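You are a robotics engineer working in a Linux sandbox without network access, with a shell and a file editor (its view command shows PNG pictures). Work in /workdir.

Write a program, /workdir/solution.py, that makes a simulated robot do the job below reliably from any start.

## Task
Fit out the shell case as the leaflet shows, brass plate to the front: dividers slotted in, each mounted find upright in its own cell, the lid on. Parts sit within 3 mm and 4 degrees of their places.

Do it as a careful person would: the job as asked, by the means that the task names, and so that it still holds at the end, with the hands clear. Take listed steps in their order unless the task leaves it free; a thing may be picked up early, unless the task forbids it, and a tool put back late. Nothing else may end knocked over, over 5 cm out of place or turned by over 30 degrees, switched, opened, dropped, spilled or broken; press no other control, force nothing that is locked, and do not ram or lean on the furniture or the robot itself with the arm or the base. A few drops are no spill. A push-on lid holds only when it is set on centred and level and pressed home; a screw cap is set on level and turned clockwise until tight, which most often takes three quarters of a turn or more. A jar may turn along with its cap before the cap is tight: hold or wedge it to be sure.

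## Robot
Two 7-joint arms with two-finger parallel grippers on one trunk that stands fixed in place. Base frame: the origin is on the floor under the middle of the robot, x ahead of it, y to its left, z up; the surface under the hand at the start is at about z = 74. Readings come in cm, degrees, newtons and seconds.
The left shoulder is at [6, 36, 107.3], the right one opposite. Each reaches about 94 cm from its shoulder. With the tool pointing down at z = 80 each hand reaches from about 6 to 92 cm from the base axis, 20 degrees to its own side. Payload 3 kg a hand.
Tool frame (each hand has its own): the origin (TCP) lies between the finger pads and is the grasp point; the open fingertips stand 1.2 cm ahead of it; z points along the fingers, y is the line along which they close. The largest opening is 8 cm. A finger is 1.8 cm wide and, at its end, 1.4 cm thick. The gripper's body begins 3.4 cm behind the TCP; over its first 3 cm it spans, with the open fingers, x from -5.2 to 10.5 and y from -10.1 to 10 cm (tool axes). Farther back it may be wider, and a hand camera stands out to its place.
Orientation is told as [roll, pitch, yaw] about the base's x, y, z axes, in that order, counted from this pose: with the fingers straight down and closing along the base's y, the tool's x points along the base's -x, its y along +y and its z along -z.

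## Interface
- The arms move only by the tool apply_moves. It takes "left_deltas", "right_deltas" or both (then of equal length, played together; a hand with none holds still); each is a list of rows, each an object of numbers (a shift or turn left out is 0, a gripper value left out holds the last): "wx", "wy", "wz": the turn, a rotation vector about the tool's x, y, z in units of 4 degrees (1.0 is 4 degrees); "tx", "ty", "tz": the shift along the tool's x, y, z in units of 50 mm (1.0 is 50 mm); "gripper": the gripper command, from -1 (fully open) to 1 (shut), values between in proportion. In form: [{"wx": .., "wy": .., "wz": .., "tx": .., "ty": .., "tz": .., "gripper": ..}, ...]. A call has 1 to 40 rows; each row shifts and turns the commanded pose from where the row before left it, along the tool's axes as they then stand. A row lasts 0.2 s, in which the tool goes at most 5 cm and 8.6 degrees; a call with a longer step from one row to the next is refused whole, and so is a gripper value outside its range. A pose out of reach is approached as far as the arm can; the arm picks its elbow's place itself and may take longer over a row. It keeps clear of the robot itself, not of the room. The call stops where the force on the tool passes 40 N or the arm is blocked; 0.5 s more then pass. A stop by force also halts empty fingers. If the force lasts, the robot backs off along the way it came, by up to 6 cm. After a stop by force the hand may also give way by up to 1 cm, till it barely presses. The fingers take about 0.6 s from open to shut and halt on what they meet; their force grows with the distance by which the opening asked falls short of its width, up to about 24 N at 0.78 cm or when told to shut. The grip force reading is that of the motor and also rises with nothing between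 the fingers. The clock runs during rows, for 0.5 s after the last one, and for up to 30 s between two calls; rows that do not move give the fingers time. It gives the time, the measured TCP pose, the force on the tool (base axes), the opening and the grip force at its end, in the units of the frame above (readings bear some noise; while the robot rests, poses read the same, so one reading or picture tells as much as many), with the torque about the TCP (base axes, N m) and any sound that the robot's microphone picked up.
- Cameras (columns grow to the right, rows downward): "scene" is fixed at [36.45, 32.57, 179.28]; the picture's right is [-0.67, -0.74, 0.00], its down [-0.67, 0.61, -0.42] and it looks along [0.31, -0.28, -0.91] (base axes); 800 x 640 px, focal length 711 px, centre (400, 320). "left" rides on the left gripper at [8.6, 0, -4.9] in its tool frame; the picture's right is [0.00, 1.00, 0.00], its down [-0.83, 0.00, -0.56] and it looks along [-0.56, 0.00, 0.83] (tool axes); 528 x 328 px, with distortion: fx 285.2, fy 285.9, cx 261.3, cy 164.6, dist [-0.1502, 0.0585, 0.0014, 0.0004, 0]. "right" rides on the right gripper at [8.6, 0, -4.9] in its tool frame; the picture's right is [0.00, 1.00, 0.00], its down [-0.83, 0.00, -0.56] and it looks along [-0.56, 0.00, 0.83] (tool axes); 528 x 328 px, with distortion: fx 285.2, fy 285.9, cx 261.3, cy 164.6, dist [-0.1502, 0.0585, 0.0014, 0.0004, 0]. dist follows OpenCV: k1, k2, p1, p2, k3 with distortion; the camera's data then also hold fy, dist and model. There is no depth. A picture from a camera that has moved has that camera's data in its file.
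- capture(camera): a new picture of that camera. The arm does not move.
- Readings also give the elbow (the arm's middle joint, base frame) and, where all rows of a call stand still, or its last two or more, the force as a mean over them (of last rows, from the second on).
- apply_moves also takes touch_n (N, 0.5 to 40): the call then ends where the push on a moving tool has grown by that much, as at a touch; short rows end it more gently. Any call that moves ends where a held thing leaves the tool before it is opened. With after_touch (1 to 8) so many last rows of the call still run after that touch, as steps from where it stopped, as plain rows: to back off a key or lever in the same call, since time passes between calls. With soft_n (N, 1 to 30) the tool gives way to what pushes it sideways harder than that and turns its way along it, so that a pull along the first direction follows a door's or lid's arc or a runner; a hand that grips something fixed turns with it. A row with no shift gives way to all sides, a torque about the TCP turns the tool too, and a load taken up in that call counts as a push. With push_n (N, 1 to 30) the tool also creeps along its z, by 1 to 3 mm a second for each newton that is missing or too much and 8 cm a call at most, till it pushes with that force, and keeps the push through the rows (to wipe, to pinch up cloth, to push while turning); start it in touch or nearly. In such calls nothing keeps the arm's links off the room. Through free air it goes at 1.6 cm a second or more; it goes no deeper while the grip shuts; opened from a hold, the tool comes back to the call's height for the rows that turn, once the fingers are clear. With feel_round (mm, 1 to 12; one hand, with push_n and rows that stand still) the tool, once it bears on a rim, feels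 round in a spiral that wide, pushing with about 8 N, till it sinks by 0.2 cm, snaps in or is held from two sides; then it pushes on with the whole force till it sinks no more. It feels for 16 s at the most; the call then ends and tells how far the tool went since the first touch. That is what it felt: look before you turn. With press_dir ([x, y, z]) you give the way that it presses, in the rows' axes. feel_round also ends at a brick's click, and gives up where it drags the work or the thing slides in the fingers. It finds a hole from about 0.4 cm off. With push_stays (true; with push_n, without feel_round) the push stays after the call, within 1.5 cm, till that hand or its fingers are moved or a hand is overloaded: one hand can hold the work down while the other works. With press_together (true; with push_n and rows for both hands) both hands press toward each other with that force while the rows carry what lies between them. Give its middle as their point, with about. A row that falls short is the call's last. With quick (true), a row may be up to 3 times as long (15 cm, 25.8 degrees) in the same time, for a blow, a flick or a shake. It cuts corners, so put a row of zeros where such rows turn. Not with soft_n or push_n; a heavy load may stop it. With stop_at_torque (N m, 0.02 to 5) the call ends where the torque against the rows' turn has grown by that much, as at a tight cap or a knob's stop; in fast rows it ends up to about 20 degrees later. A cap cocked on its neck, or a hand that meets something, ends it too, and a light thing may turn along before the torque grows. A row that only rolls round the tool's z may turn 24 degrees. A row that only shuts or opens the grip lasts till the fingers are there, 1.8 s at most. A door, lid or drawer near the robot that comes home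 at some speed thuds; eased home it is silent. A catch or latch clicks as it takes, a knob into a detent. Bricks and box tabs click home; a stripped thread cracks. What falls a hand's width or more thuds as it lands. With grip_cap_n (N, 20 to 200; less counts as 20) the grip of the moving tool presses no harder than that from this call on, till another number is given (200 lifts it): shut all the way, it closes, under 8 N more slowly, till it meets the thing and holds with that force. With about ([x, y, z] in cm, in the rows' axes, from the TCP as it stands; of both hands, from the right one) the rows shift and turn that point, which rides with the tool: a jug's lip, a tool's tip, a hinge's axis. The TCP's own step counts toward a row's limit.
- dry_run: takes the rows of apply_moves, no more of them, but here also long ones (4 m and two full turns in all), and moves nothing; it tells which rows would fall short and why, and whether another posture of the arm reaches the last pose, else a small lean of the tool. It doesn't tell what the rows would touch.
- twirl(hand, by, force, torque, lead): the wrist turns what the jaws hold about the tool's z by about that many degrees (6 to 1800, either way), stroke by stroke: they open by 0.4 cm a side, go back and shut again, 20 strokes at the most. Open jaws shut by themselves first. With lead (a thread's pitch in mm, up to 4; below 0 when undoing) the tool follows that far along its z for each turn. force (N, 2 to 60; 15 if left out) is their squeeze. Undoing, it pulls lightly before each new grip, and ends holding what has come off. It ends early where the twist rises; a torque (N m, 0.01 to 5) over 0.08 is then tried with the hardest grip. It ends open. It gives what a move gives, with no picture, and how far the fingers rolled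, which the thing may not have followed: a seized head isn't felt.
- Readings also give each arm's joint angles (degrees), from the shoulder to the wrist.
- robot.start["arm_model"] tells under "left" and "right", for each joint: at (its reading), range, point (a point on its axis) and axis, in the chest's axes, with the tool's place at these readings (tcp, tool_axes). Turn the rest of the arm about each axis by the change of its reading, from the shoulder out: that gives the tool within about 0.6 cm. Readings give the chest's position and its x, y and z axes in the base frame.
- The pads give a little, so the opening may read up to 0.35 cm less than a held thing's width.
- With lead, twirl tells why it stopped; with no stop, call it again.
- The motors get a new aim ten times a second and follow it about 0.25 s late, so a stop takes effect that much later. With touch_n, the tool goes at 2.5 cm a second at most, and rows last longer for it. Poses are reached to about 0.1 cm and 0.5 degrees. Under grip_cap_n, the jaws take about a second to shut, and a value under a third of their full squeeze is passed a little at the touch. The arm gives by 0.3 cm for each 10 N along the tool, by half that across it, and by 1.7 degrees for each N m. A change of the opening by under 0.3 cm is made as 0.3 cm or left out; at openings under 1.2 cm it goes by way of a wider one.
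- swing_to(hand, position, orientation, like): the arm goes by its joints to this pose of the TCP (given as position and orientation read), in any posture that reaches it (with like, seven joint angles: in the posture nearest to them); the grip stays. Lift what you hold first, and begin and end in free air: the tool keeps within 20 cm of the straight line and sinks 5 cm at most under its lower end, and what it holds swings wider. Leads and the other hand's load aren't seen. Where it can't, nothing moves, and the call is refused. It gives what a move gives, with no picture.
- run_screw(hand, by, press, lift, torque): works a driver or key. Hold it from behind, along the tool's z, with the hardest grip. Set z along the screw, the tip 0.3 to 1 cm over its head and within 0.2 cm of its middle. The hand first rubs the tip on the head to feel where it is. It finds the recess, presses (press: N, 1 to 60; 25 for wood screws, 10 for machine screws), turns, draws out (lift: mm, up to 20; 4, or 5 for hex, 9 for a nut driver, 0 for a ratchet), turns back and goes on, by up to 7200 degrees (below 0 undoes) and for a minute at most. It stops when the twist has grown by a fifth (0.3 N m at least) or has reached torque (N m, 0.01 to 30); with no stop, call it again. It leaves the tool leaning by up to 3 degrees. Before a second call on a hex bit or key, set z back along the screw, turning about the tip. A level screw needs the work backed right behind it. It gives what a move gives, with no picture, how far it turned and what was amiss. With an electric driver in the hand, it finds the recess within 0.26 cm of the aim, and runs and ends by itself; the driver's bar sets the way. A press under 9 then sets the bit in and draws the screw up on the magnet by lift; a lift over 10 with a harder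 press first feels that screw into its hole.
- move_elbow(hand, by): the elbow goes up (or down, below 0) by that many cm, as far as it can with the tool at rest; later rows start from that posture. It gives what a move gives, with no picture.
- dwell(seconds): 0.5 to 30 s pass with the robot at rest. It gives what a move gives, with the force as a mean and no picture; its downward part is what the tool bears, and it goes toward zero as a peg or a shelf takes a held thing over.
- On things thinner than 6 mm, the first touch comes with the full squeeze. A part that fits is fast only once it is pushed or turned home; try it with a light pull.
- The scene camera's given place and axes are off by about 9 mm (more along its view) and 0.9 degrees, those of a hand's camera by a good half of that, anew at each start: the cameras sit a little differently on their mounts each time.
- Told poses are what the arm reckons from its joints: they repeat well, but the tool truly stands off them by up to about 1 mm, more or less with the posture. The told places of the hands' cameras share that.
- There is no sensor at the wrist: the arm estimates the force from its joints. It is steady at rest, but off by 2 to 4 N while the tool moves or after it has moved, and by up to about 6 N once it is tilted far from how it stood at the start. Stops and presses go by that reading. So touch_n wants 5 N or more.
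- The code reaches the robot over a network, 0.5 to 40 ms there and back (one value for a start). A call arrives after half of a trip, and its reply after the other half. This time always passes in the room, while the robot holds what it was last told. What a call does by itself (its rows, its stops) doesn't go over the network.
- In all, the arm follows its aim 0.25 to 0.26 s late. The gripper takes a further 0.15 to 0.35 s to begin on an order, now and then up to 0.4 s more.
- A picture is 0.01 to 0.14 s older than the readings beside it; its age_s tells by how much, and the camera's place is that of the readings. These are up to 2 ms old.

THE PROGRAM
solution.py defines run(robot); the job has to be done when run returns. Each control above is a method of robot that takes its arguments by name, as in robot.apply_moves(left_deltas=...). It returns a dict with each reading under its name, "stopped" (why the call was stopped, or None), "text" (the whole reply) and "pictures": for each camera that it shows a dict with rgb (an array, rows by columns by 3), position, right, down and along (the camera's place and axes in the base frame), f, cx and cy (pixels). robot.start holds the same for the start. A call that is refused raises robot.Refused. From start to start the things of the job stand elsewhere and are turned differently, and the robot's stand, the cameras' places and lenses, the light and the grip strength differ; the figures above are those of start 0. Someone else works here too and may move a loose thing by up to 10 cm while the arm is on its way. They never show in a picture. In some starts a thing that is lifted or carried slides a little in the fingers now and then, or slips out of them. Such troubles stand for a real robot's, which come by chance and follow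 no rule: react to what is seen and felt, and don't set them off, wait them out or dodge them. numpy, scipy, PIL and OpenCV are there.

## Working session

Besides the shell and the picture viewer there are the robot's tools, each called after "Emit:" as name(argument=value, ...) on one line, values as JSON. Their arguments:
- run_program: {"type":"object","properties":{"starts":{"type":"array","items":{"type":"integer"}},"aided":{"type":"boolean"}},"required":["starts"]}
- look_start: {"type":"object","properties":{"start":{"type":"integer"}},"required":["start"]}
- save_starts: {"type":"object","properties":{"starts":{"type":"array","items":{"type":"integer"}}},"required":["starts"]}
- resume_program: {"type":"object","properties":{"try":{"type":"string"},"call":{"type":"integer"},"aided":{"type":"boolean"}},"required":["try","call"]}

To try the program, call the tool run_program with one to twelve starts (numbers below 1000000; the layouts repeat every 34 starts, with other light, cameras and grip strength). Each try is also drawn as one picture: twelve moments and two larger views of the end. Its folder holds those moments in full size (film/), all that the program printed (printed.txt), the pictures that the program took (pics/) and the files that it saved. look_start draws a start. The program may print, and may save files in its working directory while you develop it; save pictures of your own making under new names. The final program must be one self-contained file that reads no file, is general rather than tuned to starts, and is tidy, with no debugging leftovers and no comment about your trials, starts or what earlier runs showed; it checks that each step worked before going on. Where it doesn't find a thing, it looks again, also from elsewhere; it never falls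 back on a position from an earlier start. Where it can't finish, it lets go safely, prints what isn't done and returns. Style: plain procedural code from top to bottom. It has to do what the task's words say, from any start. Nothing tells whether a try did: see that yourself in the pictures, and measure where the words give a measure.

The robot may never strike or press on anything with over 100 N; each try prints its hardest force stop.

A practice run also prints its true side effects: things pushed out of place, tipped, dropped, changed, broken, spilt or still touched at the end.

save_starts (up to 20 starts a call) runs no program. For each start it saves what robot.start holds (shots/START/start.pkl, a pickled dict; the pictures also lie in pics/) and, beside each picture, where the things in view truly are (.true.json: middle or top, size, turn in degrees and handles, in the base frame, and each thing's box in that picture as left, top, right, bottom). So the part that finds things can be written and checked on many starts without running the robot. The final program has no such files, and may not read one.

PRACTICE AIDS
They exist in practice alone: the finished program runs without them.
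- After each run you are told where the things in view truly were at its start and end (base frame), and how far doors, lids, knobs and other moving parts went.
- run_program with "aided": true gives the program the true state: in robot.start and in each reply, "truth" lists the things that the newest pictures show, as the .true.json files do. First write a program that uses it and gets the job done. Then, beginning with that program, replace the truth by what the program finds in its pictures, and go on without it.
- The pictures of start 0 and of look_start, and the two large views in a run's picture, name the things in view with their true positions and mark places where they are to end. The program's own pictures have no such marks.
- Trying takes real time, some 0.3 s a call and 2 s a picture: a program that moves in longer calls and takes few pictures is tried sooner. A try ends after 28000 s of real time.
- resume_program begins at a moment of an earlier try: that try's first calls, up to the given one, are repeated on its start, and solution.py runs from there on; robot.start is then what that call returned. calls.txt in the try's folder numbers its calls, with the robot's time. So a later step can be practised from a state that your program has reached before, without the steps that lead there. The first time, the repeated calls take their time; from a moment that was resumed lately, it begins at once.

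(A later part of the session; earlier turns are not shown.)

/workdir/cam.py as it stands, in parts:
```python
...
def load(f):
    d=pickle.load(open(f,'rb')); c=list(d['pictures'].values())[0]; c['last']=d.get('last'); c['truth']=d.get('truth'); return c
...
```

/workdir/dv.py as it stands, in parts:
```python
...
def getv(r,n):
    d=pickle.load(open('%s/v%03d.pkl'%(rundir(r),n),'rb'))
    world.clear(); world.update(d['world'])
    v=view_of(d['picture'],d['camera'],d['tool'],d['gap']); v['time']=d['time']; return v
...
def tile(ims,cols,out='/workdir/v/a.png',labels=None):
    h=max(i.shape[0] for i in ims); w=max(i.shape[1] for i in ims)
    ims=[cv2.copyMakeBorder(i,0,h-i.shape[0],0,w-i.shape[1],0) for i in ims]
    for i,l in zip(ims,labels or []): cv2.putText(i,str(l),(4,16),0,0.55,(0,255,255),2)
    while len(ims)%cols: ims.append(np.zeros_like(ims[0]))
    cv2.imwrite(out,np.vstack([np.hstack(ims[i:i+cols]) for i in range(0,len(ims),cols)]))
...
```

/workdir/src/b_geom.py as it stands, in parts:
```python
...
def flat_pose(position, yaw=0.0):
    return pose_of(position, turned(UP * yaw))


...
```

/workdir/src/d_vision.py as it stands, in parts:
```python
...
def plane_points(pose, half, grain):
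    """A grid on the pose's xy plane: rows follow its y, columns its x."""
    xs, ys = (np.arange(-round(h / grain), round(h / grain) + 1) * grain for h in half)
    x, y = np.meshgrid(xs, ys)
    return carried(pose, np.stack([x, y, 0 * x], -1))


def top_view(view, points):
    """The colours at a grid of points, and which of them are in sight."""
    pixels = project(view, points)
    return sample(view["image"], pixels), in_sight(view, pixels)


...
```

```bash
cd /workdir; grep -v '^$' runs/036_start5/printed.txt | grep -E 'calibrate|check_case|CELL|^place|^divider|MARK|slid|dragged' | cut -c1-130 | head -100
```

```text
calibrate left 0.98 [-0.47  0.37  0.21  0.52  0.22 -0.29] [73.77 4.30 74.00 | y 0.06 t 0.00 0.00]
calibrate right 0.96 [-0.57 -0.62  0.16 -0.29 -0.24 -0.15] [73.69 4.54 74.00 | y -0.34 t 0.00 0.00]
MARK looked call 32 t=52
MARK tidied call 48 t=83
case slid [64.99 4.40 74.00 | y -0.19 t 0.00 0.00] {'case': np.float64(8.770212719602156), 'left': 0.0, 'right': 0.0}
board slid left [71.86 31.30 74.00 | y -0.63 t 0.00 0.00] [69.81 31.29 74.00 | y -0.61 t 0.00 0.00] {'case': np.float64(8.77021271
board slid right [72.71 -23.49 74.00 | y -0.30 t 0.00 0.00] [69.11 -23.49 74.00 | y -0.70 t 0.00 0.00] {'case': np.float64(8.77021
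MARK drawn call 85 t=168
divider ('long', (3.1, 0.0), 0.0) left merit 0.12 [79.70 31.22 74.80 | y 179.34 t 0.00 0.00] 2.2 180
   check_case 26 [0.04 0.04 0.00 | y 0.03 t 0.00 0.00] 1.0
   check_case 28 [-0.02 -0.02 0.00 | y 0.03 t 0.00 0.00] 1.0
divider ('long', (-3.1, 0.0), 0.0) left merit 0.11 [84.56 31.07 74.80 | y 179.64 t 0.00 0.00] 2.2 180
   check_case 32 [0.07 0.06 0.00 | y 0.08 t 0.00 0.00] 0.99
   check_case 34 [-0.02 -0.03 0.00 | y -0.03 t 0.00 0.00] 1.0
divider ('short', (0.0, 3.5), 90.0) right merit 0.10 [79.10 -23.51 74.80 | y -0.78 t 0.00 0.00] 2.2 180
   check_case 38 [0.07 0.22 0.00 | y -0.36 t 0.00 0.00] 0.83
   check_case 40 [-0.09 0.03 0.00 | y -0.07 t 0.00 0.00] 1.0
divider ('short', (0.0, -3.5), 90.0) right merit 0.09 [83.94 -23.50 74.80 | y -0.42 t 0.00 0.00] 2.2 0
   check_case 44 [0.13 -0.10 0.00 | y 0.00 t 0.00 0.00] 0.69
   check_case 46 [-0.05 0.01 0.00 | y 0.01 t 0.00 0.00] 0.88
MARK slotted call 312 t=468
place pink scallop left merit 0.47 yaw -38
   check_case 52 [0.06 -0.22 0.00 | y 0.22 t 0.00 0.00] 0.87
   check_case 53 [0.04 0.00 0.00 | y 0.19 t 0.00 0.00] 0.99
   CELL pink scallop 53 [-0.05 0.05 -0.03 | y 1.23 t 0.00 0.00] score 0.64 share 0.74
place green sea glass right merit 0.67 yaw 38
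   check_case 56 [-0.11 0.23 0.00 | y -0.14 t 0.00 0.00] 0.71
   check_case 57 [0.07 -0.14 0.00 | y -0.13 t 0.00 0.00] 0.98
   CELL green sea glass 57 [-0.09 -0.17 0.04 | y -2.27 t 0.00 0.00] score 1.11 share 0.81
   dragged left tips 1.74 [-1.3, 0.7, 4.5] 
   check_case 58 [0.06 -0.15 0.00 | y 0.26 t 0.00 0.00] 1.0
   CELL green sea glass 58 [-0.05 0.03 0.04 | y 0.04 t 0.00 0.00] score 1.16 share 0.97
place white sand dollar right merit 0.80 yaw 38
   check_case 61 [-0.06 0.32 0.00 | y -0.20 t 0.00 0.00] 0.78
   check_case 62 [-0.03 -0.15 0.00 | y -0.16 t 0.00 0.00] 0.99
   CELL white sand dollar 62 [-0.03 0.01 -0.06 | y -0.50 t 0.00 0.00] score 1.30 share 1.00
place brown cockle left merit 0.80 yaw 38
   check_case 65 [0.11 -0.22 0.00 | y 0.24 t 0.00 0.00] 0.82
   check_case 66 [-0.03 -0.04 0.00 | y -0.03 t 0.00 0.00] 1.0
   CELL brown cockle 66 [0.03 -0.10 -0.00 | y 0.28 t 0.00 0.00] score 0.83 share 1.00
place orange starfish right merit 0.79 yaw 38
   check_case 69 [-0.10 0.28 0.00 | y -0.30 t 0.00 0.00] 0.68
   check_case 70 [-0.04 -0.11 0.00 | y -0.08 t 0.00 0.00] 0.91
   CELL orange starfish 70 [-0.11 -0.03 -0.00 | y 0.81 t 0.00 0.00] score 0.88 share 0.68
place purple scallop left merit 0.75 yaw -38
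   check_case 73 [0.10 -0.10 0.00 | y 0.27 t 0.00 0.00] 0.83
   check_case 74 [-0.04 -0.03 0.00 | y -0.11 t 0.00 0.00] 1.0
   CELL purple scallop 74 [0.02 0.10 -0.01 | y 0.99 t 0.00 0.00] score 0.84 share 0.80
place blue sea glass right merit 0.77 yaw 38
   check_case 77 [-0.07 0.11 0.00 | y -0.32 t 0.00 0.00] 0.76
   check_case 78 [-0.03 0.17 0.00 | y -0.12 t 0.00 0.00] 0.92
   CELL blue sea glass 78 [-0.02 -0.14 0.05 | y 0.40 t 0.00 0.00] score 1.64 share 0.93
place beige whelk left merit 0.75 yaw -38
   check_case 81 [0.09 -0.26 0.00 | y 0.34 t 0.00 0.00] 0.88
   check_case 82 [-0.07 0.02 0.00 | y -0.06 t 0.00 0.00] 1.0
   CELL beige whelk 82 [-0.13 0.02 -0.02 | y -2.08 t 0.00 0.00] score 0.85 share 0.96
place yellow cockle right merit 0.78 yaw 38
   check_case 85 [0.06 0.18 0.00 | y -0.33 t 0.00 0.00] 0.94
   check_case 86 [-0.13 -0.01 0.00 | y -0.04 t 0.00 0.00] 0.95
   CELL yellow cockle 86 [-0.03 0.04 0.00 | y 0.60 t 0.00 0.00] score 1.23 share 0.99
MARK placed call 633 t=940
   check_case 87 [0.10 -0.26 0.00 | y 0.25 t 0.00 0.00] 1.0
   CELL pink scallop 87 [-0.08 0.07 -0.01 | y 0.79 t 0.00 0.00] score 0.69 share 0.82
   check_case 88 [-0.01 0.01 0.00 | y 0.03 t 0.00 0.00] 1.0
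   CELL green sea glass 88 [-0.04 0.05 0.04 | y 0.20 t 0.00 0.00] score 1.17 share 0.92
   check_case 89 [0.05 0.35 0.00 | y -0.22 t 0.00 0.00] 0.99
   CELL white sand dollar 89 [-0.03 0.06 -0.04 | y -1.00 t 0.00 0.00] score 1.18 share 1.00
   check_case 90 [-0.03 -0.33 0.00 | y 0.20 t 0.00 0.00] 0.98
   CELL brown cockle 90 [0.00 -0.15 0.01 | y 0.36 t 0.00 0.00] score 0.85 share 1.00
   check_case 91 [-0.03 -0.01 0.00 | y -0.06 t 0.00 0.00] 1.0
   CELL orange starfish 91 [-0.12 -0.03 0.01 | y 0.44 t 0.00 0.00] score 1.02 share 0.69
   check_case 92 [0.01 0.32 0.00 | y -0.14 t 0.00 0.00] 0.99
   CELL purple scallop 92 [0.03 0.09 -0.05 | y 1.22 t 0.00 0.00] score 0.83 share 0.90
   check_case 93 [-0.01 -0.31 0.00 | y 0.22 t 0.00 0.00] 0.99
   CELL blue sea glass 93 [-0.01 -0.15 0.05 | y 0.99 t 0.00 0.00] score 1.82 share 0.95
   check_case 94 [-0.04 0.04 0.00 | y 0.07 t 0.00 0.00] 0.99
   CELL beige whelk 94 [-0.11 -0.03 -0.02 | y -0.96 t 0.00 0.00] score 0.89 share 0.96
   check_case 95 [0.02 0.23 0.00 | y -0.34 t 0.00 0.00] 0.99
   CELL yellow cockle 95 [-0.03 0.05 0.01 | y 0.01 t 0.00 0.00] score 1.22 share 0.98
MARK checked call 663 t=996
MARK slip1 call 680 t=1022
   check_case 101 [0.07 -0.22 0.00 | y 0.30 t 0.00 0.00] 0.91
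   check_case 102 [-0.17 0.17 0.00 | y 0.05 t 0.00 0.00] 0.91
   check_case 103 [-0.23 -0.45 0.00 | y 0.16 t 0.00 0.00] 0.91
   check_case 105 [0.02 -0.18 0.00 | y 0.36 t 0.00 0.00] 0.91
   check_case 108 [-0.13 0.23 0.00 | y -0.31 t 0.00 0.00] 0.89
   check_case 111 [-0.01 0.02 0.00 | y -0.05 t 0.00 0.00] 0.9
   check_case 114 [0.12 -0.27 0.00 | y 0.39 t 0.00 0.00] 0.91
MARK end call 820 t=1217
```

```bash
cd /workdir; for s in 6 8; do echo == $s; grep -v '^$' runs/036_start$s/printed.txt | sed -n '/MARK slotted/,$p' | cut -c1-150 | head -32; done
```

```text
== 6
MARK slotted call 311 t=473
   measure pink scallop 50 [64.74 -31.26 74.85 | y -0.01 t 0.00 0.00] 0.95 off -5.2
relay pink scallop right [64.75 -31.49 74.80 | y -0.01 t 0.00 0.00]
   hover 51 [0.12 -0.01 0.00 | y 0.00 t 0.00 0.00] 0.52
   gripped right t=486 [64.84 -31.27 76.77 | y -0.00 t -0.20 -0.20] F [-0.2, 0.7, -1.1] gap 3.99 41.2  
   set down right t=494 [64.78 -31.52 76.79 | y -0.00 t -0.10 -0.30] F [0.4, 0.1, -0.4] gap 3.99 41.6 stopped in row 17 (right hand): the force on the
   measure pink scallop 52 [64.69 -31.56 74.84 | y -0.33 t 0.00 0.00] 0.94 off -4.9
relay pink scallop right [64.75 -31.49 74.80 | y -0.33 t 0.00 0.00]
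   hover 53 [0.09 0.03 0.00 | y 0.00 t 0.00 0.00] 0.52
   gripped right t=513 [64.83 -31.52 76.83 | y -0.30 t -0.20 0.00] F [-0.7, 1.0, -1.8] gap 3.95 41.9  
   set down right t=520 [64.76 -31.53 76.86 | y -0.30 t -0.20 0.00] F [-0.4, -0.1, 0.3] gap 3.95 42.1 stopped in row 17 (right hand): the force on the
   measure pink scallop 54 [64.62 -31.53 74.82 | y -0.47 t 0.00 0.00] 0.95 off -5.0
relay pink scallop right [64.75 -31.49 74.80 | y -0.47 t 0.00 0.00]
   hover 55 [0.10 -0.02 0.00 | y 0.00 t 0.00 0.00] 0.56
   gripped right t=536 [64.74 -31.51 76.77 | y -0.60 t 0.10 -0.20] F [-1.5, 1.5, -1.0] gap 3.99 42.2  
   set down right t=543 [64.79 -31.44 76.75 | y -0.60 t 0.10 -0.20] F [-0.8, 0.5, 0.9] gap 3.95 42.3 stopped in row 17 (right hand): the force on the 
   measure pink scallop 56 [64.61 -31.45 74.83 | y -0.08 t 0.00 0.00] 0.94 off -5.0
relay pink scallop right [64.75 -31.49 74.80 | y -0.08 t 0.00 0.00]
   hover 57 [0.14 0.02 0.00 | y 0.00 t 0.00 0.00] 0.6
   gripped right t=559 [64.74 -31.41 76.80 | y -0.10 t -0.00 -0.20] F [0.1, -0.1, 1.1] gap 3.99 41.7  
   set down right t=566 [64.77 -31.52 76.77 | y -0.10 t -0.00 -0.20] F [0.6, -0.2, 0.1] gap 3.99 42.1 stopped in row 17 (right hand): the force on the
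   measure pink scallop 58 [64.67 -31.55 74.84 | y -0.54 t 0.00 0.00] 0.94 off -4.9
relay pink scallop right [64.75 -31.49 74.80 | y -0.54 t 0.00 0.00]
   hover 59 [0.11 0.02 0.00 | y 0.00 t 0.00 0.00] 0.52
   gripped right t=585 [64.83 -31.52 76.79 | y -0.60 t 0.00 0.00] F [0.2, 0.4, -1.1] gap 3.95 42.6  
   set down right t=592 [64.77 -31.47 76.77 | y -0.60 t 0.00 0.00] F [0.4, -0.1, -0.9] gap 3.95 42.6 stopped in row 17 (right hand): the force on the 
   measure pink scallop 60 [64.64 -31.49 74.84 | y -0.69 t 0.00 0.00] 0.92 off -5.0
relay pink scallop right [64.75 -31.49 74.80 | y -0.69 t 0.00 0.00]
   hover 61 [0.11 0.01 0.00 | y 0.00 t 0.00 0.00] 0.52
   gripped right t=608 [64.71 -31.47 76.78 | y -0.70 t 0.20 0.10] F [0.3, -0.4, 0.9] gap 3.99 42.2  
   set down right t=615 [64.68 -31.51 76.79 | y -0.70 t 0.20 0.10] F [0.7, 0.6, -0.3] gap 3.99 41.9 stopped in row 17 (right hand): the force on the t
Stopped: the pink scallop is not in its cell. Not fitted: the pink scallop, the green sea glass, the white sand dollar, the brown cockle, the orange s
== 8
MARK slotted call 330 t=521
   measure pink scallop 52 [62.64 -29.51 74.84 | y -90.21 t 0.00 0.00] 0.93 off -6.9
relay pink scallop right [62.71 -17.96 74.80 | y -30.21 t 0.00 0.00]
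   hover 53 [-0.00 0.04 0.00 | y 0.00 t 0.00 0.00] 0.65
   gripped right t=536 [62.70 -29.58 76.82 | y -90.30 t -0.10 0.10] F [1.8, 0.5, 0.7] gap 4.0 23.7  
   set down right t=545 [62.75 -18.11 76.82 | y -30.30 t -0.04 0.14] F [3.2, 2.0, 0.4] gap 4.0 24.6 stopped in row 17 (right hand): the force on the t
   measure pink scallop 54 [62.57 -18.06 74.81 | y -29.86 t 0.00 0.00] 0.93 off -7.6
relay pink scallop right [62.71 -17.96 74.80 | y -29.86 t 0.00 0.00]
   hover 55 [0.06 0.02 0.00 | y 0.00 t 0.00 0.00] 0.62
   gripped right t=561 [62.68 -18.08 76.83 | y -29.80 t -0.09 0.05] F [4.0, 1.6, 1.3] gap 4.01 24.7  
   set down right t=568 [62.77 -17.99 76.83 | y -29.80 t -0.09 0.05] F [3.8, 0.4, 1.3] gap 4.01 23.6 stopped in row 17 (right hand): the force on the 
   measure pink scallop 56 [62.62 -17.98 74.83 | y -30.17 t 0.00 0.00] 0.93 off -7.5
relay pink scallop right [62.71 -17.96 74.80 | y -30.17 t 0.00 0.00]
   hover 57 [0.10 0.02 0.00 | y -0.00 t 0.00 0.00] 0.67
   gripped right t=587 [62.75 -18.06 76.84 | y -30.30 t -0.25 -0.43] F [1.3, 1.8, 2.9] gap 4.0 23.6  
   set down right t=594 [62.82 -17.97 76.86 | y -30.30 t -0.34 -0.38] F [1.0, 1.2, 4.4] gap 4.0 23.5  
   measure pink scallop 58 [62.78 -17.96 74.80 | y -30.29 t 0.00 0.00] 0.93 off -7.5
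relay pink scallop right [62.71 -17.96 74.80 | y -30.29 t 0.00 0.00]
   hover 59 [0.10 -0.00 0.00 | y 0.00 t 0.00 0.00] 0.62
   gripped right t=612 [62.91 -18.03 76.80 | y -30.20 t 0.09 -0.05] F [2.7, 2.4, 1.2] gap 4.0 24.4  
   set down right t=619 [62.87 -17.97 76.77 | y -30.20 t 0.09 -0.05] F [2.0, 0.2, 1.4] gap 4.0 24.3 stopped in row 17 (right hand): the force on the t
   measure pink scallop 60 [62.72 -17.93 74.81 | y -29.87 t 0.00 0.00] 0.92 off -7.5
relay pink scallop right [62.71 -17.96 74.80 | y -29.87 t 0.00 0.00]
   hover 61 [0.08 0.00 0.00 | y -0.00 t 0.00 0.00] 0.58
   gripped right t=635 [62.81 -17.95 76.81 | y -29.70 t 0.05 0.09] F [1.8, 2.9, 2.6] gap 4.01 24.4  
   set down right t=642 [62.73 -17.95 76.80 | y -29.70 t 0.05 0.09] F [1.2, 1.5, 1.6] gap 4.01 24.3 stopped in row 17 (right hand): the force on the t
   measure pink scallop 62 [62.66 -17.97 74.80 | y -30.37 t 0.00 0.00] 0.87 off -7.5
relay pink scallop right [62.71 -17.96 74.80 | y -30.37 t 0.00 0.00]
   hover 63 [0.07 0.00 0.00 | y 0.00 t 0.00 0.00] 0.56
   gripped right t=662 [62.80 -18.01 76.89 | y -30.20 t -0.27 -0.07] F [2.8, 1.7, 2.5] gap 4.0 24.1  
   set down right t=669 [62.81 -18.01 76.89 | y -30.20 t -0.19 -0.12] F [2.5, 0.9, 3.1] gap 4.0 23.7 stopped in row 17 (right hand): the force on the 
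Stopped: the pink scallop is not in its cell. Not fitted: the pink scallop, the green sea glass, the white sand dollar, the brown cockle, the orange s
```

```bash
cd /workdir; python3 - <<'E'
from dv import *
ims=[];L=[]
for r in ['036_start6','036_start8','036_start12','036_start4','036_start3','035_start30']:
    v=getv('/workdir/runs/'+r,1)
    pts=plane_points(flat_pose((60,0,74)),(40,70),0.25)
    c,s=top_view(v,pts)
    c=(c*s[...,None]).clip(0,255).astype(np.uint8)[:,:,::-1].copy()
    for x in (40,45,50): cv2.line(c,(int((x-20)*4),0),(int((x-20)*4),560),(0,0,255),1)
    ims.append(np.ascontiguousarray(c.transpose(1,0,2)[::-1,::-1])); L.append(r)
tile(ims,3,labels=L)
E
```

```text
(no output)
```

View /workdir/v/a.png

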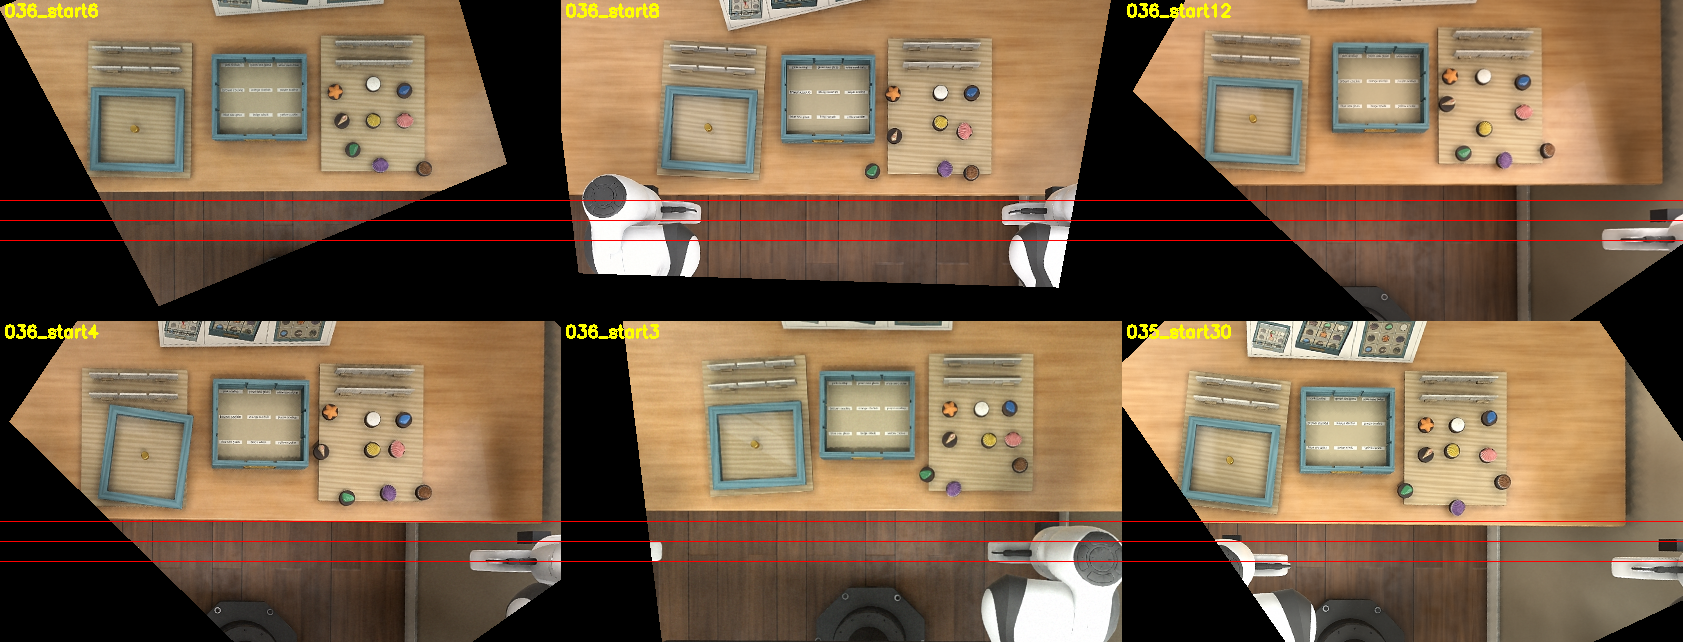

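```bash
cd /workdir; grep -v '^$' runs/036_start9/printed.txt | sed -n '/MARK slotted/,$p' | cut -c1-150 | head -60
```

```text
MARK slotted call 325 t=485
   measure pink scallop 50 [62.20 -37.18 74.82 | y 114.62 t 0.00 0.00] 0.94 off -4.3
place pink scallop right merit 0.69 yaw 38
   hover 51 [0.01 0.06 0.00 | y -0.00 t 0.00 0.00] 0.77
   gripped right t=504 [62.13 -37.15 76.84 | y 152.60 t -0.22 0.00] F [0.9, 0.3, 0.7] gap 3.6 32.1  
   check_case 52 [-0.06 0.07 0.00 | y -0.19 t 0.00 0.00] 0.77
      T mounted pink scallop [71.4, 6.6, 80.4] -4.0 1
   in cell True [0.02 0.01 0.00 | y 0.02 t -0.12 0.16] [0.4, 0.0, -1.0] 3.6
   opened [0.04 -0.01 -0.01 | y -0.28 t 0.18 -0.24] [-0.1, -0.4, -1.4] 3.86
   check_case 53 [0.06 -0.03 0.00 | y 0.14 t 0.00 0.00] 0.99
   CELL pink scallop 53 [0.08 0.03 -0.01 | y -4.74 t 0.00 0.00] score 0.68 share 0.81
      T mounted pink scallop [71.6, 6.7, 76.2] -5.0 0
   dragged left tips 2.10 [1.8, 2.2, 0.5] 
   check_case 54 [0.08 -0.10 0.00 | y 0.15 t 0.00 0.00] 0.99
   CELL pink scallop 54 [0.57 -0.19 0.03 | y -4.20 t 0.00 0.00] score 0.72 share 0.89
      T mounted pink scallop [72.1, 6.5, 76.2] -4.0 0
   dragged left tips 2.11 [0.7, 0.8, 3.8] 
   check_case 55 [0.01 0.01 0.00 | y 0.04 t 0.00 0.00] 0.99
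   CELL pink scallop 55 [0.70 -0.39 0.02 | y -0.66 t 0.00 0.00] score 0.71 share 0.83
      T mounted pink scallop [72.2, 6.3, 76.2] -1.0 0
   dragged left tips 2.11 [-0.5, 1.6, 4.2] 
   check_case 56 [-0.01 -0.01 0.00 | y 0.01 t 0.00 0.00] 0.99
   CELL pink scallop 56 [0.70 -0.38 -0.02 | y -1.28 t 0.00 0.00] score 0.71 share 0.82
      T mounted pink scallop [72.2, 6.3, 76.2] -1.0 0
   dragged left tips 2.11 [-2.0, 0.9, 6.0] 
   check_case 57 [0.00 0.03 0.00 | y -0.00 t 0.00 0.00] 0.96
   CELL pink scallop 57 [0.81 -0.39 0.01 | y -0.20 t 0.00 0.00] score 0.77 share 0.79
      T mounted pink scallop [72.3, 6.3, 76.2] 0.0 0
   dragged left tips 2.11 [1.1, 0.3, 3.6] 
   check_case 58 [0.00 -0.03 0.00 | y 0.01 t 0.00 0.00] 0.97
   CELL pink scallop 58 [0.79 -0.24 -0.03 | y -0.19 t 0.00 0.00] score 0.76 share 0.81
      T mounted pink scallop [72.3, 6.5, 76.2] 0.0 0
   dragged left tips 2.11 [2.8, 0.9, 5.2] 
   check_case 59 [-0.02 -0.00 0.00 | y 0.01 t 0.00 0.00] 0.99
   CELL pink scallop 59 [0.77 -0.24 -0.00 | y -0.34 t 0.00 0.00] score 0.75 share 0.84
      T mounted pink scallop [72.3, 6.5, 76.2] 0.0 0
   dragged left tips 2.12 [2.4, 1.6, 4.0] 
   check_case 60 [0.03 -0.00 0.00 | y 0.00 t 0.00 0.00] 0.98
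   CELL pink scallop 60 [0.75 -0.24 0.02 | y 0.42 t 0.00 0.00] score 0.74 share 0.82
      T mounted pink scallop [72.3, 6.5, 76.2] 0.0 0
   dragged left tips 2.12 [3.2, 1.8, 2.6] 
   check_case 61 [-0.04 -0.02 0.00 | y 0.01 t 0.00 0.00] 0.99
   CELL pink scallop 61 [0.78 -0.24 -0.00 | y 0.05 t 0.00 0.00] score 0.78 share 0.79
      T mounted pink scallop [72.3, 6.5, 76.2] 0.0 0
   dragged left tips 2.08 [1.3, 2.6, 4.2] 
   check_case 62 [0.02 0.01 0.00 | y -0.00 t 0.00 0.00] 0.98
   CELL pink scallop 62 [0.80 -0.25 0.00 | y -0.70 t 0.00 0.00] score 0.76 share 0.83
      T mounted pink scallop [72.3, 6.5, 76.2] 0.0 0
   dragged left tips 2.12 [1.4, 2.9, 4.3] 
Stopped: the pink scallop does not sit right in its cell. Not fitted: the pink scallop, the green sea glass, the white sand dollar, the brown cockle, 
MARK end call 540 t=866
```

```bash
cd /workdir; grep -v '^$' runs/036_start4/printed.txt | grep -B14 -A6 EVENT | cut -c1-170
```

```text
   on wall [0.10 0.01 -0.06 | y 0.14 t -0.00 0.10] True
   held 33 [-0.06 0.11 0.00 | y -0.11 t 0.00 0.00] 1.0 [0.   0.   0.15 0.02 0.01 0.  ]
   check_case 34 [-0.03 0.03 0.00 | y 0.12 t 0.00 0.00] 0.92
   step [0.02 0.13 3.40 | y 0.11 t 3.10 0.01] [0.8, -0.3, 0.2] True
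   step [0.00 -0.03 3.40 | y 0.11 t 3.10 0.01] [0.6, -0.9, 0.5] True
   step [0.05 -0.06 2.91 | y -0.39 t 0.20 -0.00] [0.3, 0.1, 0.9] True
   step [-0.01 0.02 0.03 | y 0.01 t -0.00 0.10] [-2.1, 1.7, 4.2]
RESULT divider [64.94 4.49 74.00 | y -0.06 t 0.00 0.00]
      T long divider [68.0, 4.5, 76.5] -180.0 0
      T long divider [84.4, 35.2, 76.1] 0.0 0
divider ('long', (-3.1, 0.0), 0.0) left merit 0.11 [84.56 35.15 74.80 | y -179.79 t 0.00 0.00] 2.2 180
   hover 37 [0.04 -0.01 0.00 | y -0.21 t 0.00 0.00] 1.0 [0.   0.   0.15 0.02 0.01 0.  ]
   gripped left t=338 [84.50 38.32 76.95 | y -90.10 t 0.10 -0.00] F [-0.2, 0.2, 1.2] gap 0.38 21.7  
   check_case 38 [0.11 0.07 0.00 | y -0.01 t 0.00 0.00] 0.99
EVENT call 190 t=348 left [55.32 7.58 80.73 | y -90.50 t 0.20 0.20] gap 0.38 stopped in row 8 (left hand): the force on the tool passed its limit at 40 N (the readings ar
   on wall [0.07 0.03 -0.08 | y -0.43 t -0.20 -0.20] True
   held 39 [-0.05 -0.01 0.00 | y -0.03 t 0.00 0.00] 1.0 [0.   0.   0.14 0.02 0.01 0.  ]
   check_case 40 [0.01 0.01 0.00 | y -0.12 t 0.00 0.00] 0.97
   step [-0.01 0.15 3.38 | y -0.03 t 2.70 -0.00] [-1.4, -0.7, 0.2] True
   step [-0.03 -0.04 3.41 | y 0.07 t 2.80 -0.10] [-2.5, -2.8, -0.8] True
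   step [0.03 -0.09 2.81 | y -0.13 t -0.40 0.00] [-1.9, -0.8, -0.2] True
--
MARK checked call 786 t=1226
lid at [-0.78 28.19 -3.25 | y 83.86 t 0.04 -0.18]
   hover 111 [0.08 -0.09 -0.04 | y -0.08 t -0.01 -0.03] 0.83 [0.06 0.07 0.07 0.01 0.01 0.01]
      T glazed case lid [64.9, 32.1, 76.5] 83.0 0
   gripped left t=1245 [64.91 32.16 77.50 | y 35.10 t -0.28 0.05] F [0.8, 0.3, 0.1] gap 1.75 21.8  
   held 112 [0.14 -0.10 0.06 | y -0.08 t -0.05 -0.20] 1.0 [0.18 0.18 0.16 0.01 0.02 0.01]
      T glazed case lid [65.2, 3.9, 81.1] -1.0 1
   check_case 112 [0.08 0.23 0.00 | y -0.16 t 0.00 0.00] 0.76
   lid down False [0.01 -0.06 0.15 | y 0.28 t -0.21 -0.47] left t=1265 [65.23 4.19 80.89 | y -48.50 t -0.16 -0.27] F [-0.2, 0.0, -3.2] gap 1.75 22.7 stopped in row 2 (lef
lid at [-0.15 -0.09 -0.10 | y 0.03 t 0.06 -0.08]
MARK shut call 818 t=1273
   shoved left t=1287 [63.00 4.01 77.31 | y -0.90 t -0.10 -0.10] F [-6.2, 0.6, 2.8] gap 6.95 0.0  
case slid [74.30 3.89 74.00 | y -0.88 t 0.00 0.00] {'case': np.float64(-0.04793198537267074), 'left': np.float64(0.9349302229024943), 'right': np.float64(3.60631027109585
   board 116 [69.29 -23.66 74.00 | y -0.26 t 0.00 0.00] [69.35 -23.63 74.00 | y -0.24 t 0.00 0.00] 1.0
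EVENT call 835 t=1312 right [50.46 -23.60 75.29 | y 0.20 t 0.10 0.30] gap 6.97 stopped in row 15 (right hand): the force on the tool passed its limit at 40 N (the reading
   board 117 [72.96 -23.65 74.00 | y -0.24 t 0.00 0.00] [73.58 -23.66 74.00 | y -0.26 t 0.00 0.00] 0.53
board slid right [69.35 -23.63 74.00 | y -0.24 t 0.00 0.00] [73.58 -23.66 74.00 | y -0.26 t 0.00 0.00] {'case': np.float64(-0.04793198537267074), 'left': np.float64(0.934
MARK end call 840 t=1326
```

```bash
cd /workdir; cat > dragstat.py <<'E'
import re,glob,sys
for r in sorted(sum([glob.glob('/workdir/runs/%s*'%a) for a in sys.argv[1:]],[])):
    L=[l for l in open(r+'/printed.txt') if l.strip()]
    last=None;out=[];pend=None;force=set()
    for l in L:
        m=re.match(r'\s+CELL (.*) (\d+) \[(\S+) (\S+) \S+ \| y (\S+)',l)
        if m:
            cur=(m[1],int(m[2]),float(m[3]),float(m[4]),float(m[5]))
            if pend: out.append('%-17s v%d %s: %5.2f %5.2f %5.1f -> %5.2f %5.2f %5.1f'%(cur[0],cur[1],pend,*last[2:],*cur[2:])); pend=None
            last=cur
        m=re.match(r'\s+dragged (\w)\w+ tips (\S+) (\[.*\])(.*)',l)
        if m: pend='%s %s %s'%(m[1],m[2],'STOP' if m[4].strip() else '')
    print('==',r.split('/')[-1]); print('\n'.join(out))
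E
python3 dragstat.py 035 036_start3 036_start4 036_start7
```

```text
== 035_start1
pink scallop      v66 l 2.09 : -0.01 -0.03  -2.6 ->  0.04  0.05  -1.2
green sea glass   v71 l 1.71 : -0.04 -0.36  -4.3 ->  0.00 -0.04  -0.2
blue sea glass    v94 l 1.72 :  0.08 -0.22  -0.5 -> -0.10  0.08  -1.1
yellow cockle     v103 r 2.17 :  0.25  0.11   0.2 -> -0.06 -0.09   0.1
== 035_start16

== 035_start2
pink scallop      v52 l 2.12 : -0.19 -0.17  -5.0 -> -0.24 -0.05   0.8
pink scallop      v53 l 2.12 : -0.24 -0.05   0.8 -> -0.00  0.00   0.7
green sea glass   v58 l 1.70 : -0.34  0.23   1.0 ->  0.02 -0.03   1.0
purple scallop    v75 l 2.09 : -0.09  0.07  -3.3 ->  0.06  0.03  -1.2
beige whelk       v84 l 1.13 : -0.12  0.15  -0.1 -> -0.11 -0.02  -1.0
beige whelk       v97 l 1.89 STOP: -0.10 -0.02  -2.4 -> -0.25 -0.03  -2.0
beige whelk       v98 l 1.78 STOP: -0.25 -0.03  -2.0 -> -0.31  0.00  -2.3
beige whelk       v99 l 1.89 STOP: -0.31  0.00  -2.3 -> -0.38 -0.03  -3.3
beige whelk       v100 l 1.97 STOP: -0.38 -0.03  -3.3 -> -0.43 -0.04  -4.0
beige whelk       v101 l 1.91 STOP: -0.43 -0.04  -4.0 -> -0.51 -0.05  -4.5
beige whelk       v102 l 1.80 STOP: -0.51 -0.05  -4.5 -> -0.69 -0.01  -5.8
beige whelk       v103 l 1.13 : -0.69 -0.01  -5.8 -> -0.16  0.05  -0.1
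== 035_start30
purple scallop    v84 l 2.10 : -0.09 -0.12  -3.0 -> -0.01  0.05  -0.6
== 036_start3
beige whelk       v82 r 2.09 STOP:  0.03 -0.21   0.8 ->  0.04 -0.23  -0.3
beige whelk       v83 r 1.94 STOP:  0.04 -0.23  -0.3 ->  0.08 -0.21  -0.0
beige whelk       v84 r 1.88 STOP:  0.08 -0.21  -0.0 ->  0.10 -0.20   0.2
beige whelk       v85 r 1.86 STOP:  0.10 -0.20   0.2 ->  0.11 -0.18   0.3
beige whelk       v86 r 1.86 STOP:  0.11 -0.18   0.3 ->  0.13 -0.19   0.3
beige whelk       v87 r 1.96 STOP:  0.13 -0.19   0.3 ->  0.16 -0.14   0.4
orange starfish   v97 r 2.07 : -0.17 -0.12   0.2 ->  0.01  0.09   0.5
beige whelk       v101 r 1.83 STOP:  0.15 -0.15   0.6 ->  0.17 -0.20   0.7
beige whelk       v102 r 1.12 :  0.17 -0.20   0.7 -> -0.17  0.06   0.3
== 036_start4
green sea glass   v68 l 1.76 :  0.17 -0.60  -1.8 -> -0.01  0.11  -0.0
purple scallop    v85 r 2.19 :  0.12  0.06   2.9 ->  0.04  0.09   1.1
beige whelk       v94 l 1.87 STOP:  0.18 -0.20  -2.5 ->  0.21 -0.26  -0.7
beige whelk       v95 l 1.15 :  0.21 -0.26  -0.7 -> -0.04  0.19  -1.0
beige whelk       v108 l 1.80 STOP: -0.04  0.21  -1.2 -> -0.10  0.08  -1.4
== 036_start7
pink scallop      v60 l 2.15 : -0.10 -0.12  -4.7 -> -0.74  0.21  -2.9
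pink scallop      v61 l 2.17 : -0.74  0.21  -2.9 -> -0.73  0.28  -2.7
pink scallop      v62 l 2.16 : -0.73  0.28  -2.7 -> -0.60  0.25  -2.2
pink scallop      v63 l 2.15 : -0.60  0.25  -2.2 -> -0.40  0.12  -2.0
pink scallop      v64 l 2.14 : -0.40  0.12  -2.0 -> -0.33  0.21  -1.2
pink scallop      v65 l 2.14 : -0.33  0.21  -1.2 -> -0.16  0.14  -1.6
purple scallop    v86 r 2.12 : -0.00 -0.04  -3.9 -> -0.26 -0.27  -3.2
purple scallop    v87 r 2.11 : -0.26 -0.27  -3.2 -> -0.52 -0.36   0.3
purple scallop    v88 r 2.12 : -0.52 -0.36   0.3 -> -0.49 -0.35  -0.7
purple scallop    v89 r 2.12 : -0.49 -0.35  -0.7 -> -0.21 -0.16   0.2
purple scallop    v90 r 2.10 : -0.21 -0.16   0.2 -> -0.18 -0.15   0.0
purple scallop    v91 r 2.11 : -0.18 -0.15   0.0 -> -0.20 -0.14  -0.2
purple scallop    v92 r 2.11 : -0.20 -0.14  -0.2 -> -0.19 -0.11  -0.3
blue sea glass    v97 l 1.74 STOP:  0.01 -0.00  -2.8 ->  0.12 -0.06  -2.1
yellow cockle     v106 r 2.17 : -0.10 -0.25  -0.2 -> -0.18  0.02   0.0
purple scallop    v113 r 2.13 : -0.17 -0.16  -1.2 -> -0.19 -0.14   0.2
purple scallop    v114 r 2.12 : -0.19 -0.14   0.2 -> -0.13 -0.13  -0.2
```

```bash
cd /workdir; cat > firststat.py <<'E'
import re,glob,sys,collections,numpy as np
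D=collections.defaultdict(list)
for r in sorted(sum([glob.glob('/workdir/runs/%s*'%a) for a in sys.argv[1:]],[])):
    L=[l for l in open(r+'/printed.txt') if l.strip()]
    cur=None
    for l in L:
        m=re.match(r'place (.*) (left|right) merit \S+ yaw (\S+)',l)
        if m: cur=dict(name=m[1],hand=m[2][0],yaw=int(m[3]),T=None,gap=None); continue
        if not cur: continue
        m=re.match(r'\s+gripped .* gap (\S+) (\S+)',l)
        if m: cur['gap']=m[1]+'/'+m[2]
        m=re.match(r'\s+T mounted .*\] (\S+) (\S+)',l)
        if m and cur['T'] is None: cur['T']=m[1]
        m=re.match(r'\s+CELL (.*) (\d+) \[(\S+) (\S+) \S+ \| y (\S+)',l)
        if m:
            D[cur['name']].append((cur['yaw'],cur['hand'],r.split('start')[-1],cur['gap'],cur['T'],float(m[3]),float(m[4]),float(m[5]))); cur=None
for n,v in D.items():
    print(n)
    if 'scallop' in n:
        for x in sorted(v): print('    ',*x)
    else: print('    ',' '.join('%d%s(%.2f %.2f %.1f)'%(x[0],x[1],*x[5:]) for x in sorted(v)))
E
python3 firststat.py 035 036
```

```text
pink scallop
     -142 l 2 3.66/21.0 -4.0 -0.19 -0.17 -5.0
     -38 l 5 3.7/29.8 0.0 -0.05 0.05 1.23
     -38 r 3 3.73/22.1 1.0 -0.05 0.05 1.06
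     38 l 1 3.67/27.5 -1.0 -0.01 -0.03 -2.62
     38 l 30 3.66/31.9 -1.0 -0.0 -0.07 0.47
     38 l 4 3.69/22.1 -1.0 -0.08 -0.07 -0.94
     38 l 7 3.61/38.9 -4.0 -0.1 -0.12 -4.74
     38 r 9 3.6/32.1 -4.0 0.08 0.03 -4.74
green sea glass
     -142l(-0.34 0.23 1.0) -142l(0.17 -0.60 -1.8) 38l(-0.04 -0.36 -4.3) 38l(-0.07 -0.02 0.4) 38r(-0.09 -0.17 -2.3) 142l(0.03 0.12 0.0) 142r(-0.02 -0.00 0.1)
white sand dollar
     38l(-0.14 0.01 0.5) 38r(-0.05 -0.01 -1.5) 38r(-0.02 -0.04 -0.0) 38r(-0.01 -0.03 1.0) 38r(-0.03 0.01 -0.5) 38r(-0.15 0.07 -2.0) 142r(0.09 0.09 1.0)
brown cockle
     -142l(0.10 -0.05 0.4) -142l(0.02 -0.09 0.2) -38l(-0.09 0.06 -0.8) 38l(-0.04 -0.14 0.1) 38l(0.03 -0.10 0.3) 38r(-0.04 0.03 -0.8) 38r(0.00 -0.06 -0.7)
orange starfish
     -38l(-0.08 0.12 0.0) 38l(0.08 0.03 1.1) 38r(0.05 -0.11 0.0) 38r(-0.10 -0.12 -0.2) 38r(0.04 -0.12 0.3) 38r(-0.11 -0.03 0.8) 38r(-0.08 0.02 -0.1)
purple scallop
     -142 l 2 3.66/20.8 -1.0 -0.09 0.07 -3.26
     -38 l 5 3.7/30.6 1.0 0.02 0.1 0.99
     -38 r 4 3.72/21.8 0.0 0.12 0.06 2.88
     38 l 30 3.64/32.1 -2.0 -0.09 -0.12 -2.99
     38 l 7 3.61/39.3 -3.0 -0.0 -0.04 -3.91
     38 r 3 3.65/22.2 1.0 0.07 -0.02 -0.22
     142 l 1 3.69/27.9 -1.0 0.07 0.02 0.64
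blue sea glass
     38r(0.08 -0.22 -0.5) 38r(-0.16 0.05 -1.9) 38r(-0.02 -0.03 1.3) 38r(0.06 -0.10 -1.1) 38r(-0.02 -0.14 0.4) 38r(0.01 -0.00 -2.8) 142r(0.05 -0.11 1.2)
beige whelk
     -142l(0.09 -0.09 -0.0) -38l(-0.13 0.02 -2.1) 38l(0.07 -0.08 0.1) 38r(0.03 -0.21 0.8) 142l(0.18 -0.20 -2.5) 142r(-0.12 0.15 -0.1) 142r(0.05 -0.03 1.6)
yellow cockle
     -38r(0.25 0.11 0.2) 38l(-0.01 0.04 1.1) 38l(-0.05 -0.10 -0.8) 38r(-0.04 -0.01 -0.3) 38r(-0.02 0.07 -0.3) 38r(-0.03 0.04 0.6) 142r(-0.10 -0.25 -0.2)
```

```bash
cd /workdir; ls runs/036_start3 | grep -v '^v[0-9]'; ls runs/036_start3/film | head -30; ls runs/036_start3/pics | tail -5; tail -c 1500 runs/036_start3/calls.txt; python3 - <<'E'
import pickle
d=pickle.load(open('/workdir/runs/036_start3/m_end.pkl','rb'))
for t in d['world']['truth']: print(t)
E
```

```text
calls.txt
film
film.png
m_checked.pkl
m_drawn.pkl
m_end.pkl
m_looked.pkl
m_placed.pkl
m_shut.pkl
m_slotted.pkl
m_tidied.pkl
pics
printed.txt
solution.py
00_0s.png
01_39s.png
02_89s.png
03_130s.png
04_195s.png
05_310s.png
06_426s.png
07_655s.png
08_766s.png
09_898s.png
10_1108s.png
11_1243s.png
847_left.png
850_right.json
850_right.png
860_right.json
860_right.png
apture
742 1120.9 s apply_moves
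743 1121.8 s apply_moves
744 1122.7 s apply_moves
745 1124.2 s apply_moves
746 1127.7 s apply_moves
747 1131.6 s apply_moves
748 1133.7 s apply_moves
749 1133.7 s capture
750 1134.9 s apply_moves
751 1135.8 s apply_moves
752 1136.7 s apply_moves
753 1137.6 s apply_moves
754 1138.5 s apply_moves
755 1139.4 s apply_moves
756 1140.3 s apply_moves
757 1141.2 s apply_moves
758 1142.1 s apply_moves
759 1143.0 s apply_moves
760 1144.6 s apply_moves
761 1146.5 s apply_moves
762 1147.4 s apply_moves
763 1150.9 s apply_moves
764 1154.2 s apply_moves
765 1154.2 s capture
766 1155.7 s apply_moves
767 1155.7 s capture
768 1157.1 s apply_moves
769 1159.2 s apply_moves
770 1161.9 s apply_moves
771 1167.6 s apply_moves
772 1168.7 s apply_moves
773 1170.8 s apply_moves
774 1172.5 s apply_moves
775 1173.8 s apply_moves
776 1173.8 s capture
777 1176.9 s apply_moves
778 1179.4 s apply_moves
779 1180.9 s apply_moves
780 1180.9 s capture
781 1187.4 s apply_moves
782 1189.9 s apply_moves
783 1193.4 s apply_moves
784 1195.9 s apply_moves
785 1197.2 s apply_moves
786 1199.7 s apply_moves
787 1202.0 s apply_moves
788 1203.5 s apply_moves
789 1203.5 s capture
790 1210.7 s apply_moves
791 1212.8 s apply_moves
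792 1212.8 s capture
793 1219.3 s apply_moves
794 1221.8 s apply_moves
795 1225.4 s apply_moves
796 1228.1 s apply_moves
797 1229.4 s apply_moves
798 1231.9 s apply_moves
799 1234.2 s apply_moves
800 1235.7 s apply_moves
801 1235.7 s capture
802 1242.9 s apply_moves
{'name': 'long divider', 'centre': [77.4, -5.0, 76.5], 'size': [21.3, 0.4, 2.6], 'yaw': -89.0, 'tilt': 0, 'foot_top_z': [75.2, 77.8]}
{'name': 'short divider', 'centre': [74.3, -1.5, 76.5], 'size': [18.9, 0.4, 2.6], 'yaw': 1.0, 'tilt': 0, 'foot_top_z': [75.2, 77.8]}
{'name': 'long divider', 'centre': [71.2, -5.1, 76.5], 'size': [21.3, 0.4, 2.6], 'yaw': -89.0, 'tilt': 0, 'foot_top_z': [75.2, 77.8]}
{'name': 'short divider', 'centre': [74.4, -8.5, 76.5], 'size': [18.9, 0.4, 2.6], 'yaw': 0.0, 'tilt': 0, 'foot_top_z': [75.2, 77.8]}
{'name': 'mounted pink scallop', 'centre': [80.3, 2.2, 76.2], 'size': [4.1, 3.8, 2.1], 'yaw': -88.0, 'tilt': 0, 'foot_top_z': [75.2, 77.3]}
{'name': 'mounted green sea glass', 'centre': [80.6, -4.9, 76.0], 'size': [3.8, 3.8, 1.7], 'yaw': -90.0, 'tilt': 0, 'foot_top_z': [75.2, 76.9]}
{'name': 'mounted white sand dollar', 'centre': [80.4, -12.1, 76.1], 'size': [3.8, 3.8, 1.9], 'yaw': -90.0, 'tilt': 0, 'foot_top_z': [75.2, 77.1]}
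{'name': 'mounted brown cockle', 'centre': [74.0, 2.0, 76.3], 'size': [3.8, 3.8, 2.2], 'yaw': -90.0, 'tilt': 0, 'foot_top_z': [75.2, 77.4]}
{'name': 'mounted orange starfish', 'centre': [74.4, -5.0, 76.2], 'size': [3.8, 3.8, 2.1], 'yaw': -90.0, 'tilt': 0, 'foot_top_z': [75.2, 77.3]}
{'name': 'mounted purple scallop', 'centre': [74.3, -12.1, 76.2], 'size': [4.1, 3.8, 2.1], 'yaw': -91.0, 'tilt': 0, 'foot_top_z': [75.2, 77.3]}
{'name': 'mounted blue sea glass', 'centre': [68.0, 1.8, 76.0], 'size': [3.8, 3.8, 1.7], 'yaw': -87.0, 'tilt': 0, 'foot_top_z': [75.2, 76.9]}
{'name': 'mounted beige whelk', 'centre': [68.0, -5.0, 76.5], 'size': [3.8, 3.8, 2.6], 'yaw': -89.0, 'tilt': 0, 'foot_top_z': [75.2, 77.8]}
{'name': 'mounted yellow cockle', 'centre': [68.1, -12.1, 76.3], 'size': [3.8, 3.8, 2.2], 'yaw': -90.0, 'tilt': 0, 'foot_top_z': [75.2, 77.4]}
{'name': 'glazed case lid', 'centre': [74.4, -5.0, 79.7], 'size': [23.0, 20.6, 3.4], 'yaw': -89.0, 'tilt': 0, 'foot_top_z': [78.0, 81.4]}
{'name': 'mounted shell board', 'centre': [73.1, -33.5, 74.8], 'size': [26.0, 34.0, 1.7], 'yaw': -90.0, 'tilt': 0, 'foot_top_z': [74.0, 75.7]}
{'name': 'shell case', 'centre': [74.4, -5.0, 76.3], 'size': [23.0, 20.6, 4.6], 'yaw': -89.0, 'tilt': 0, 'foot_top_z': [74.0, 78.6]}
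```

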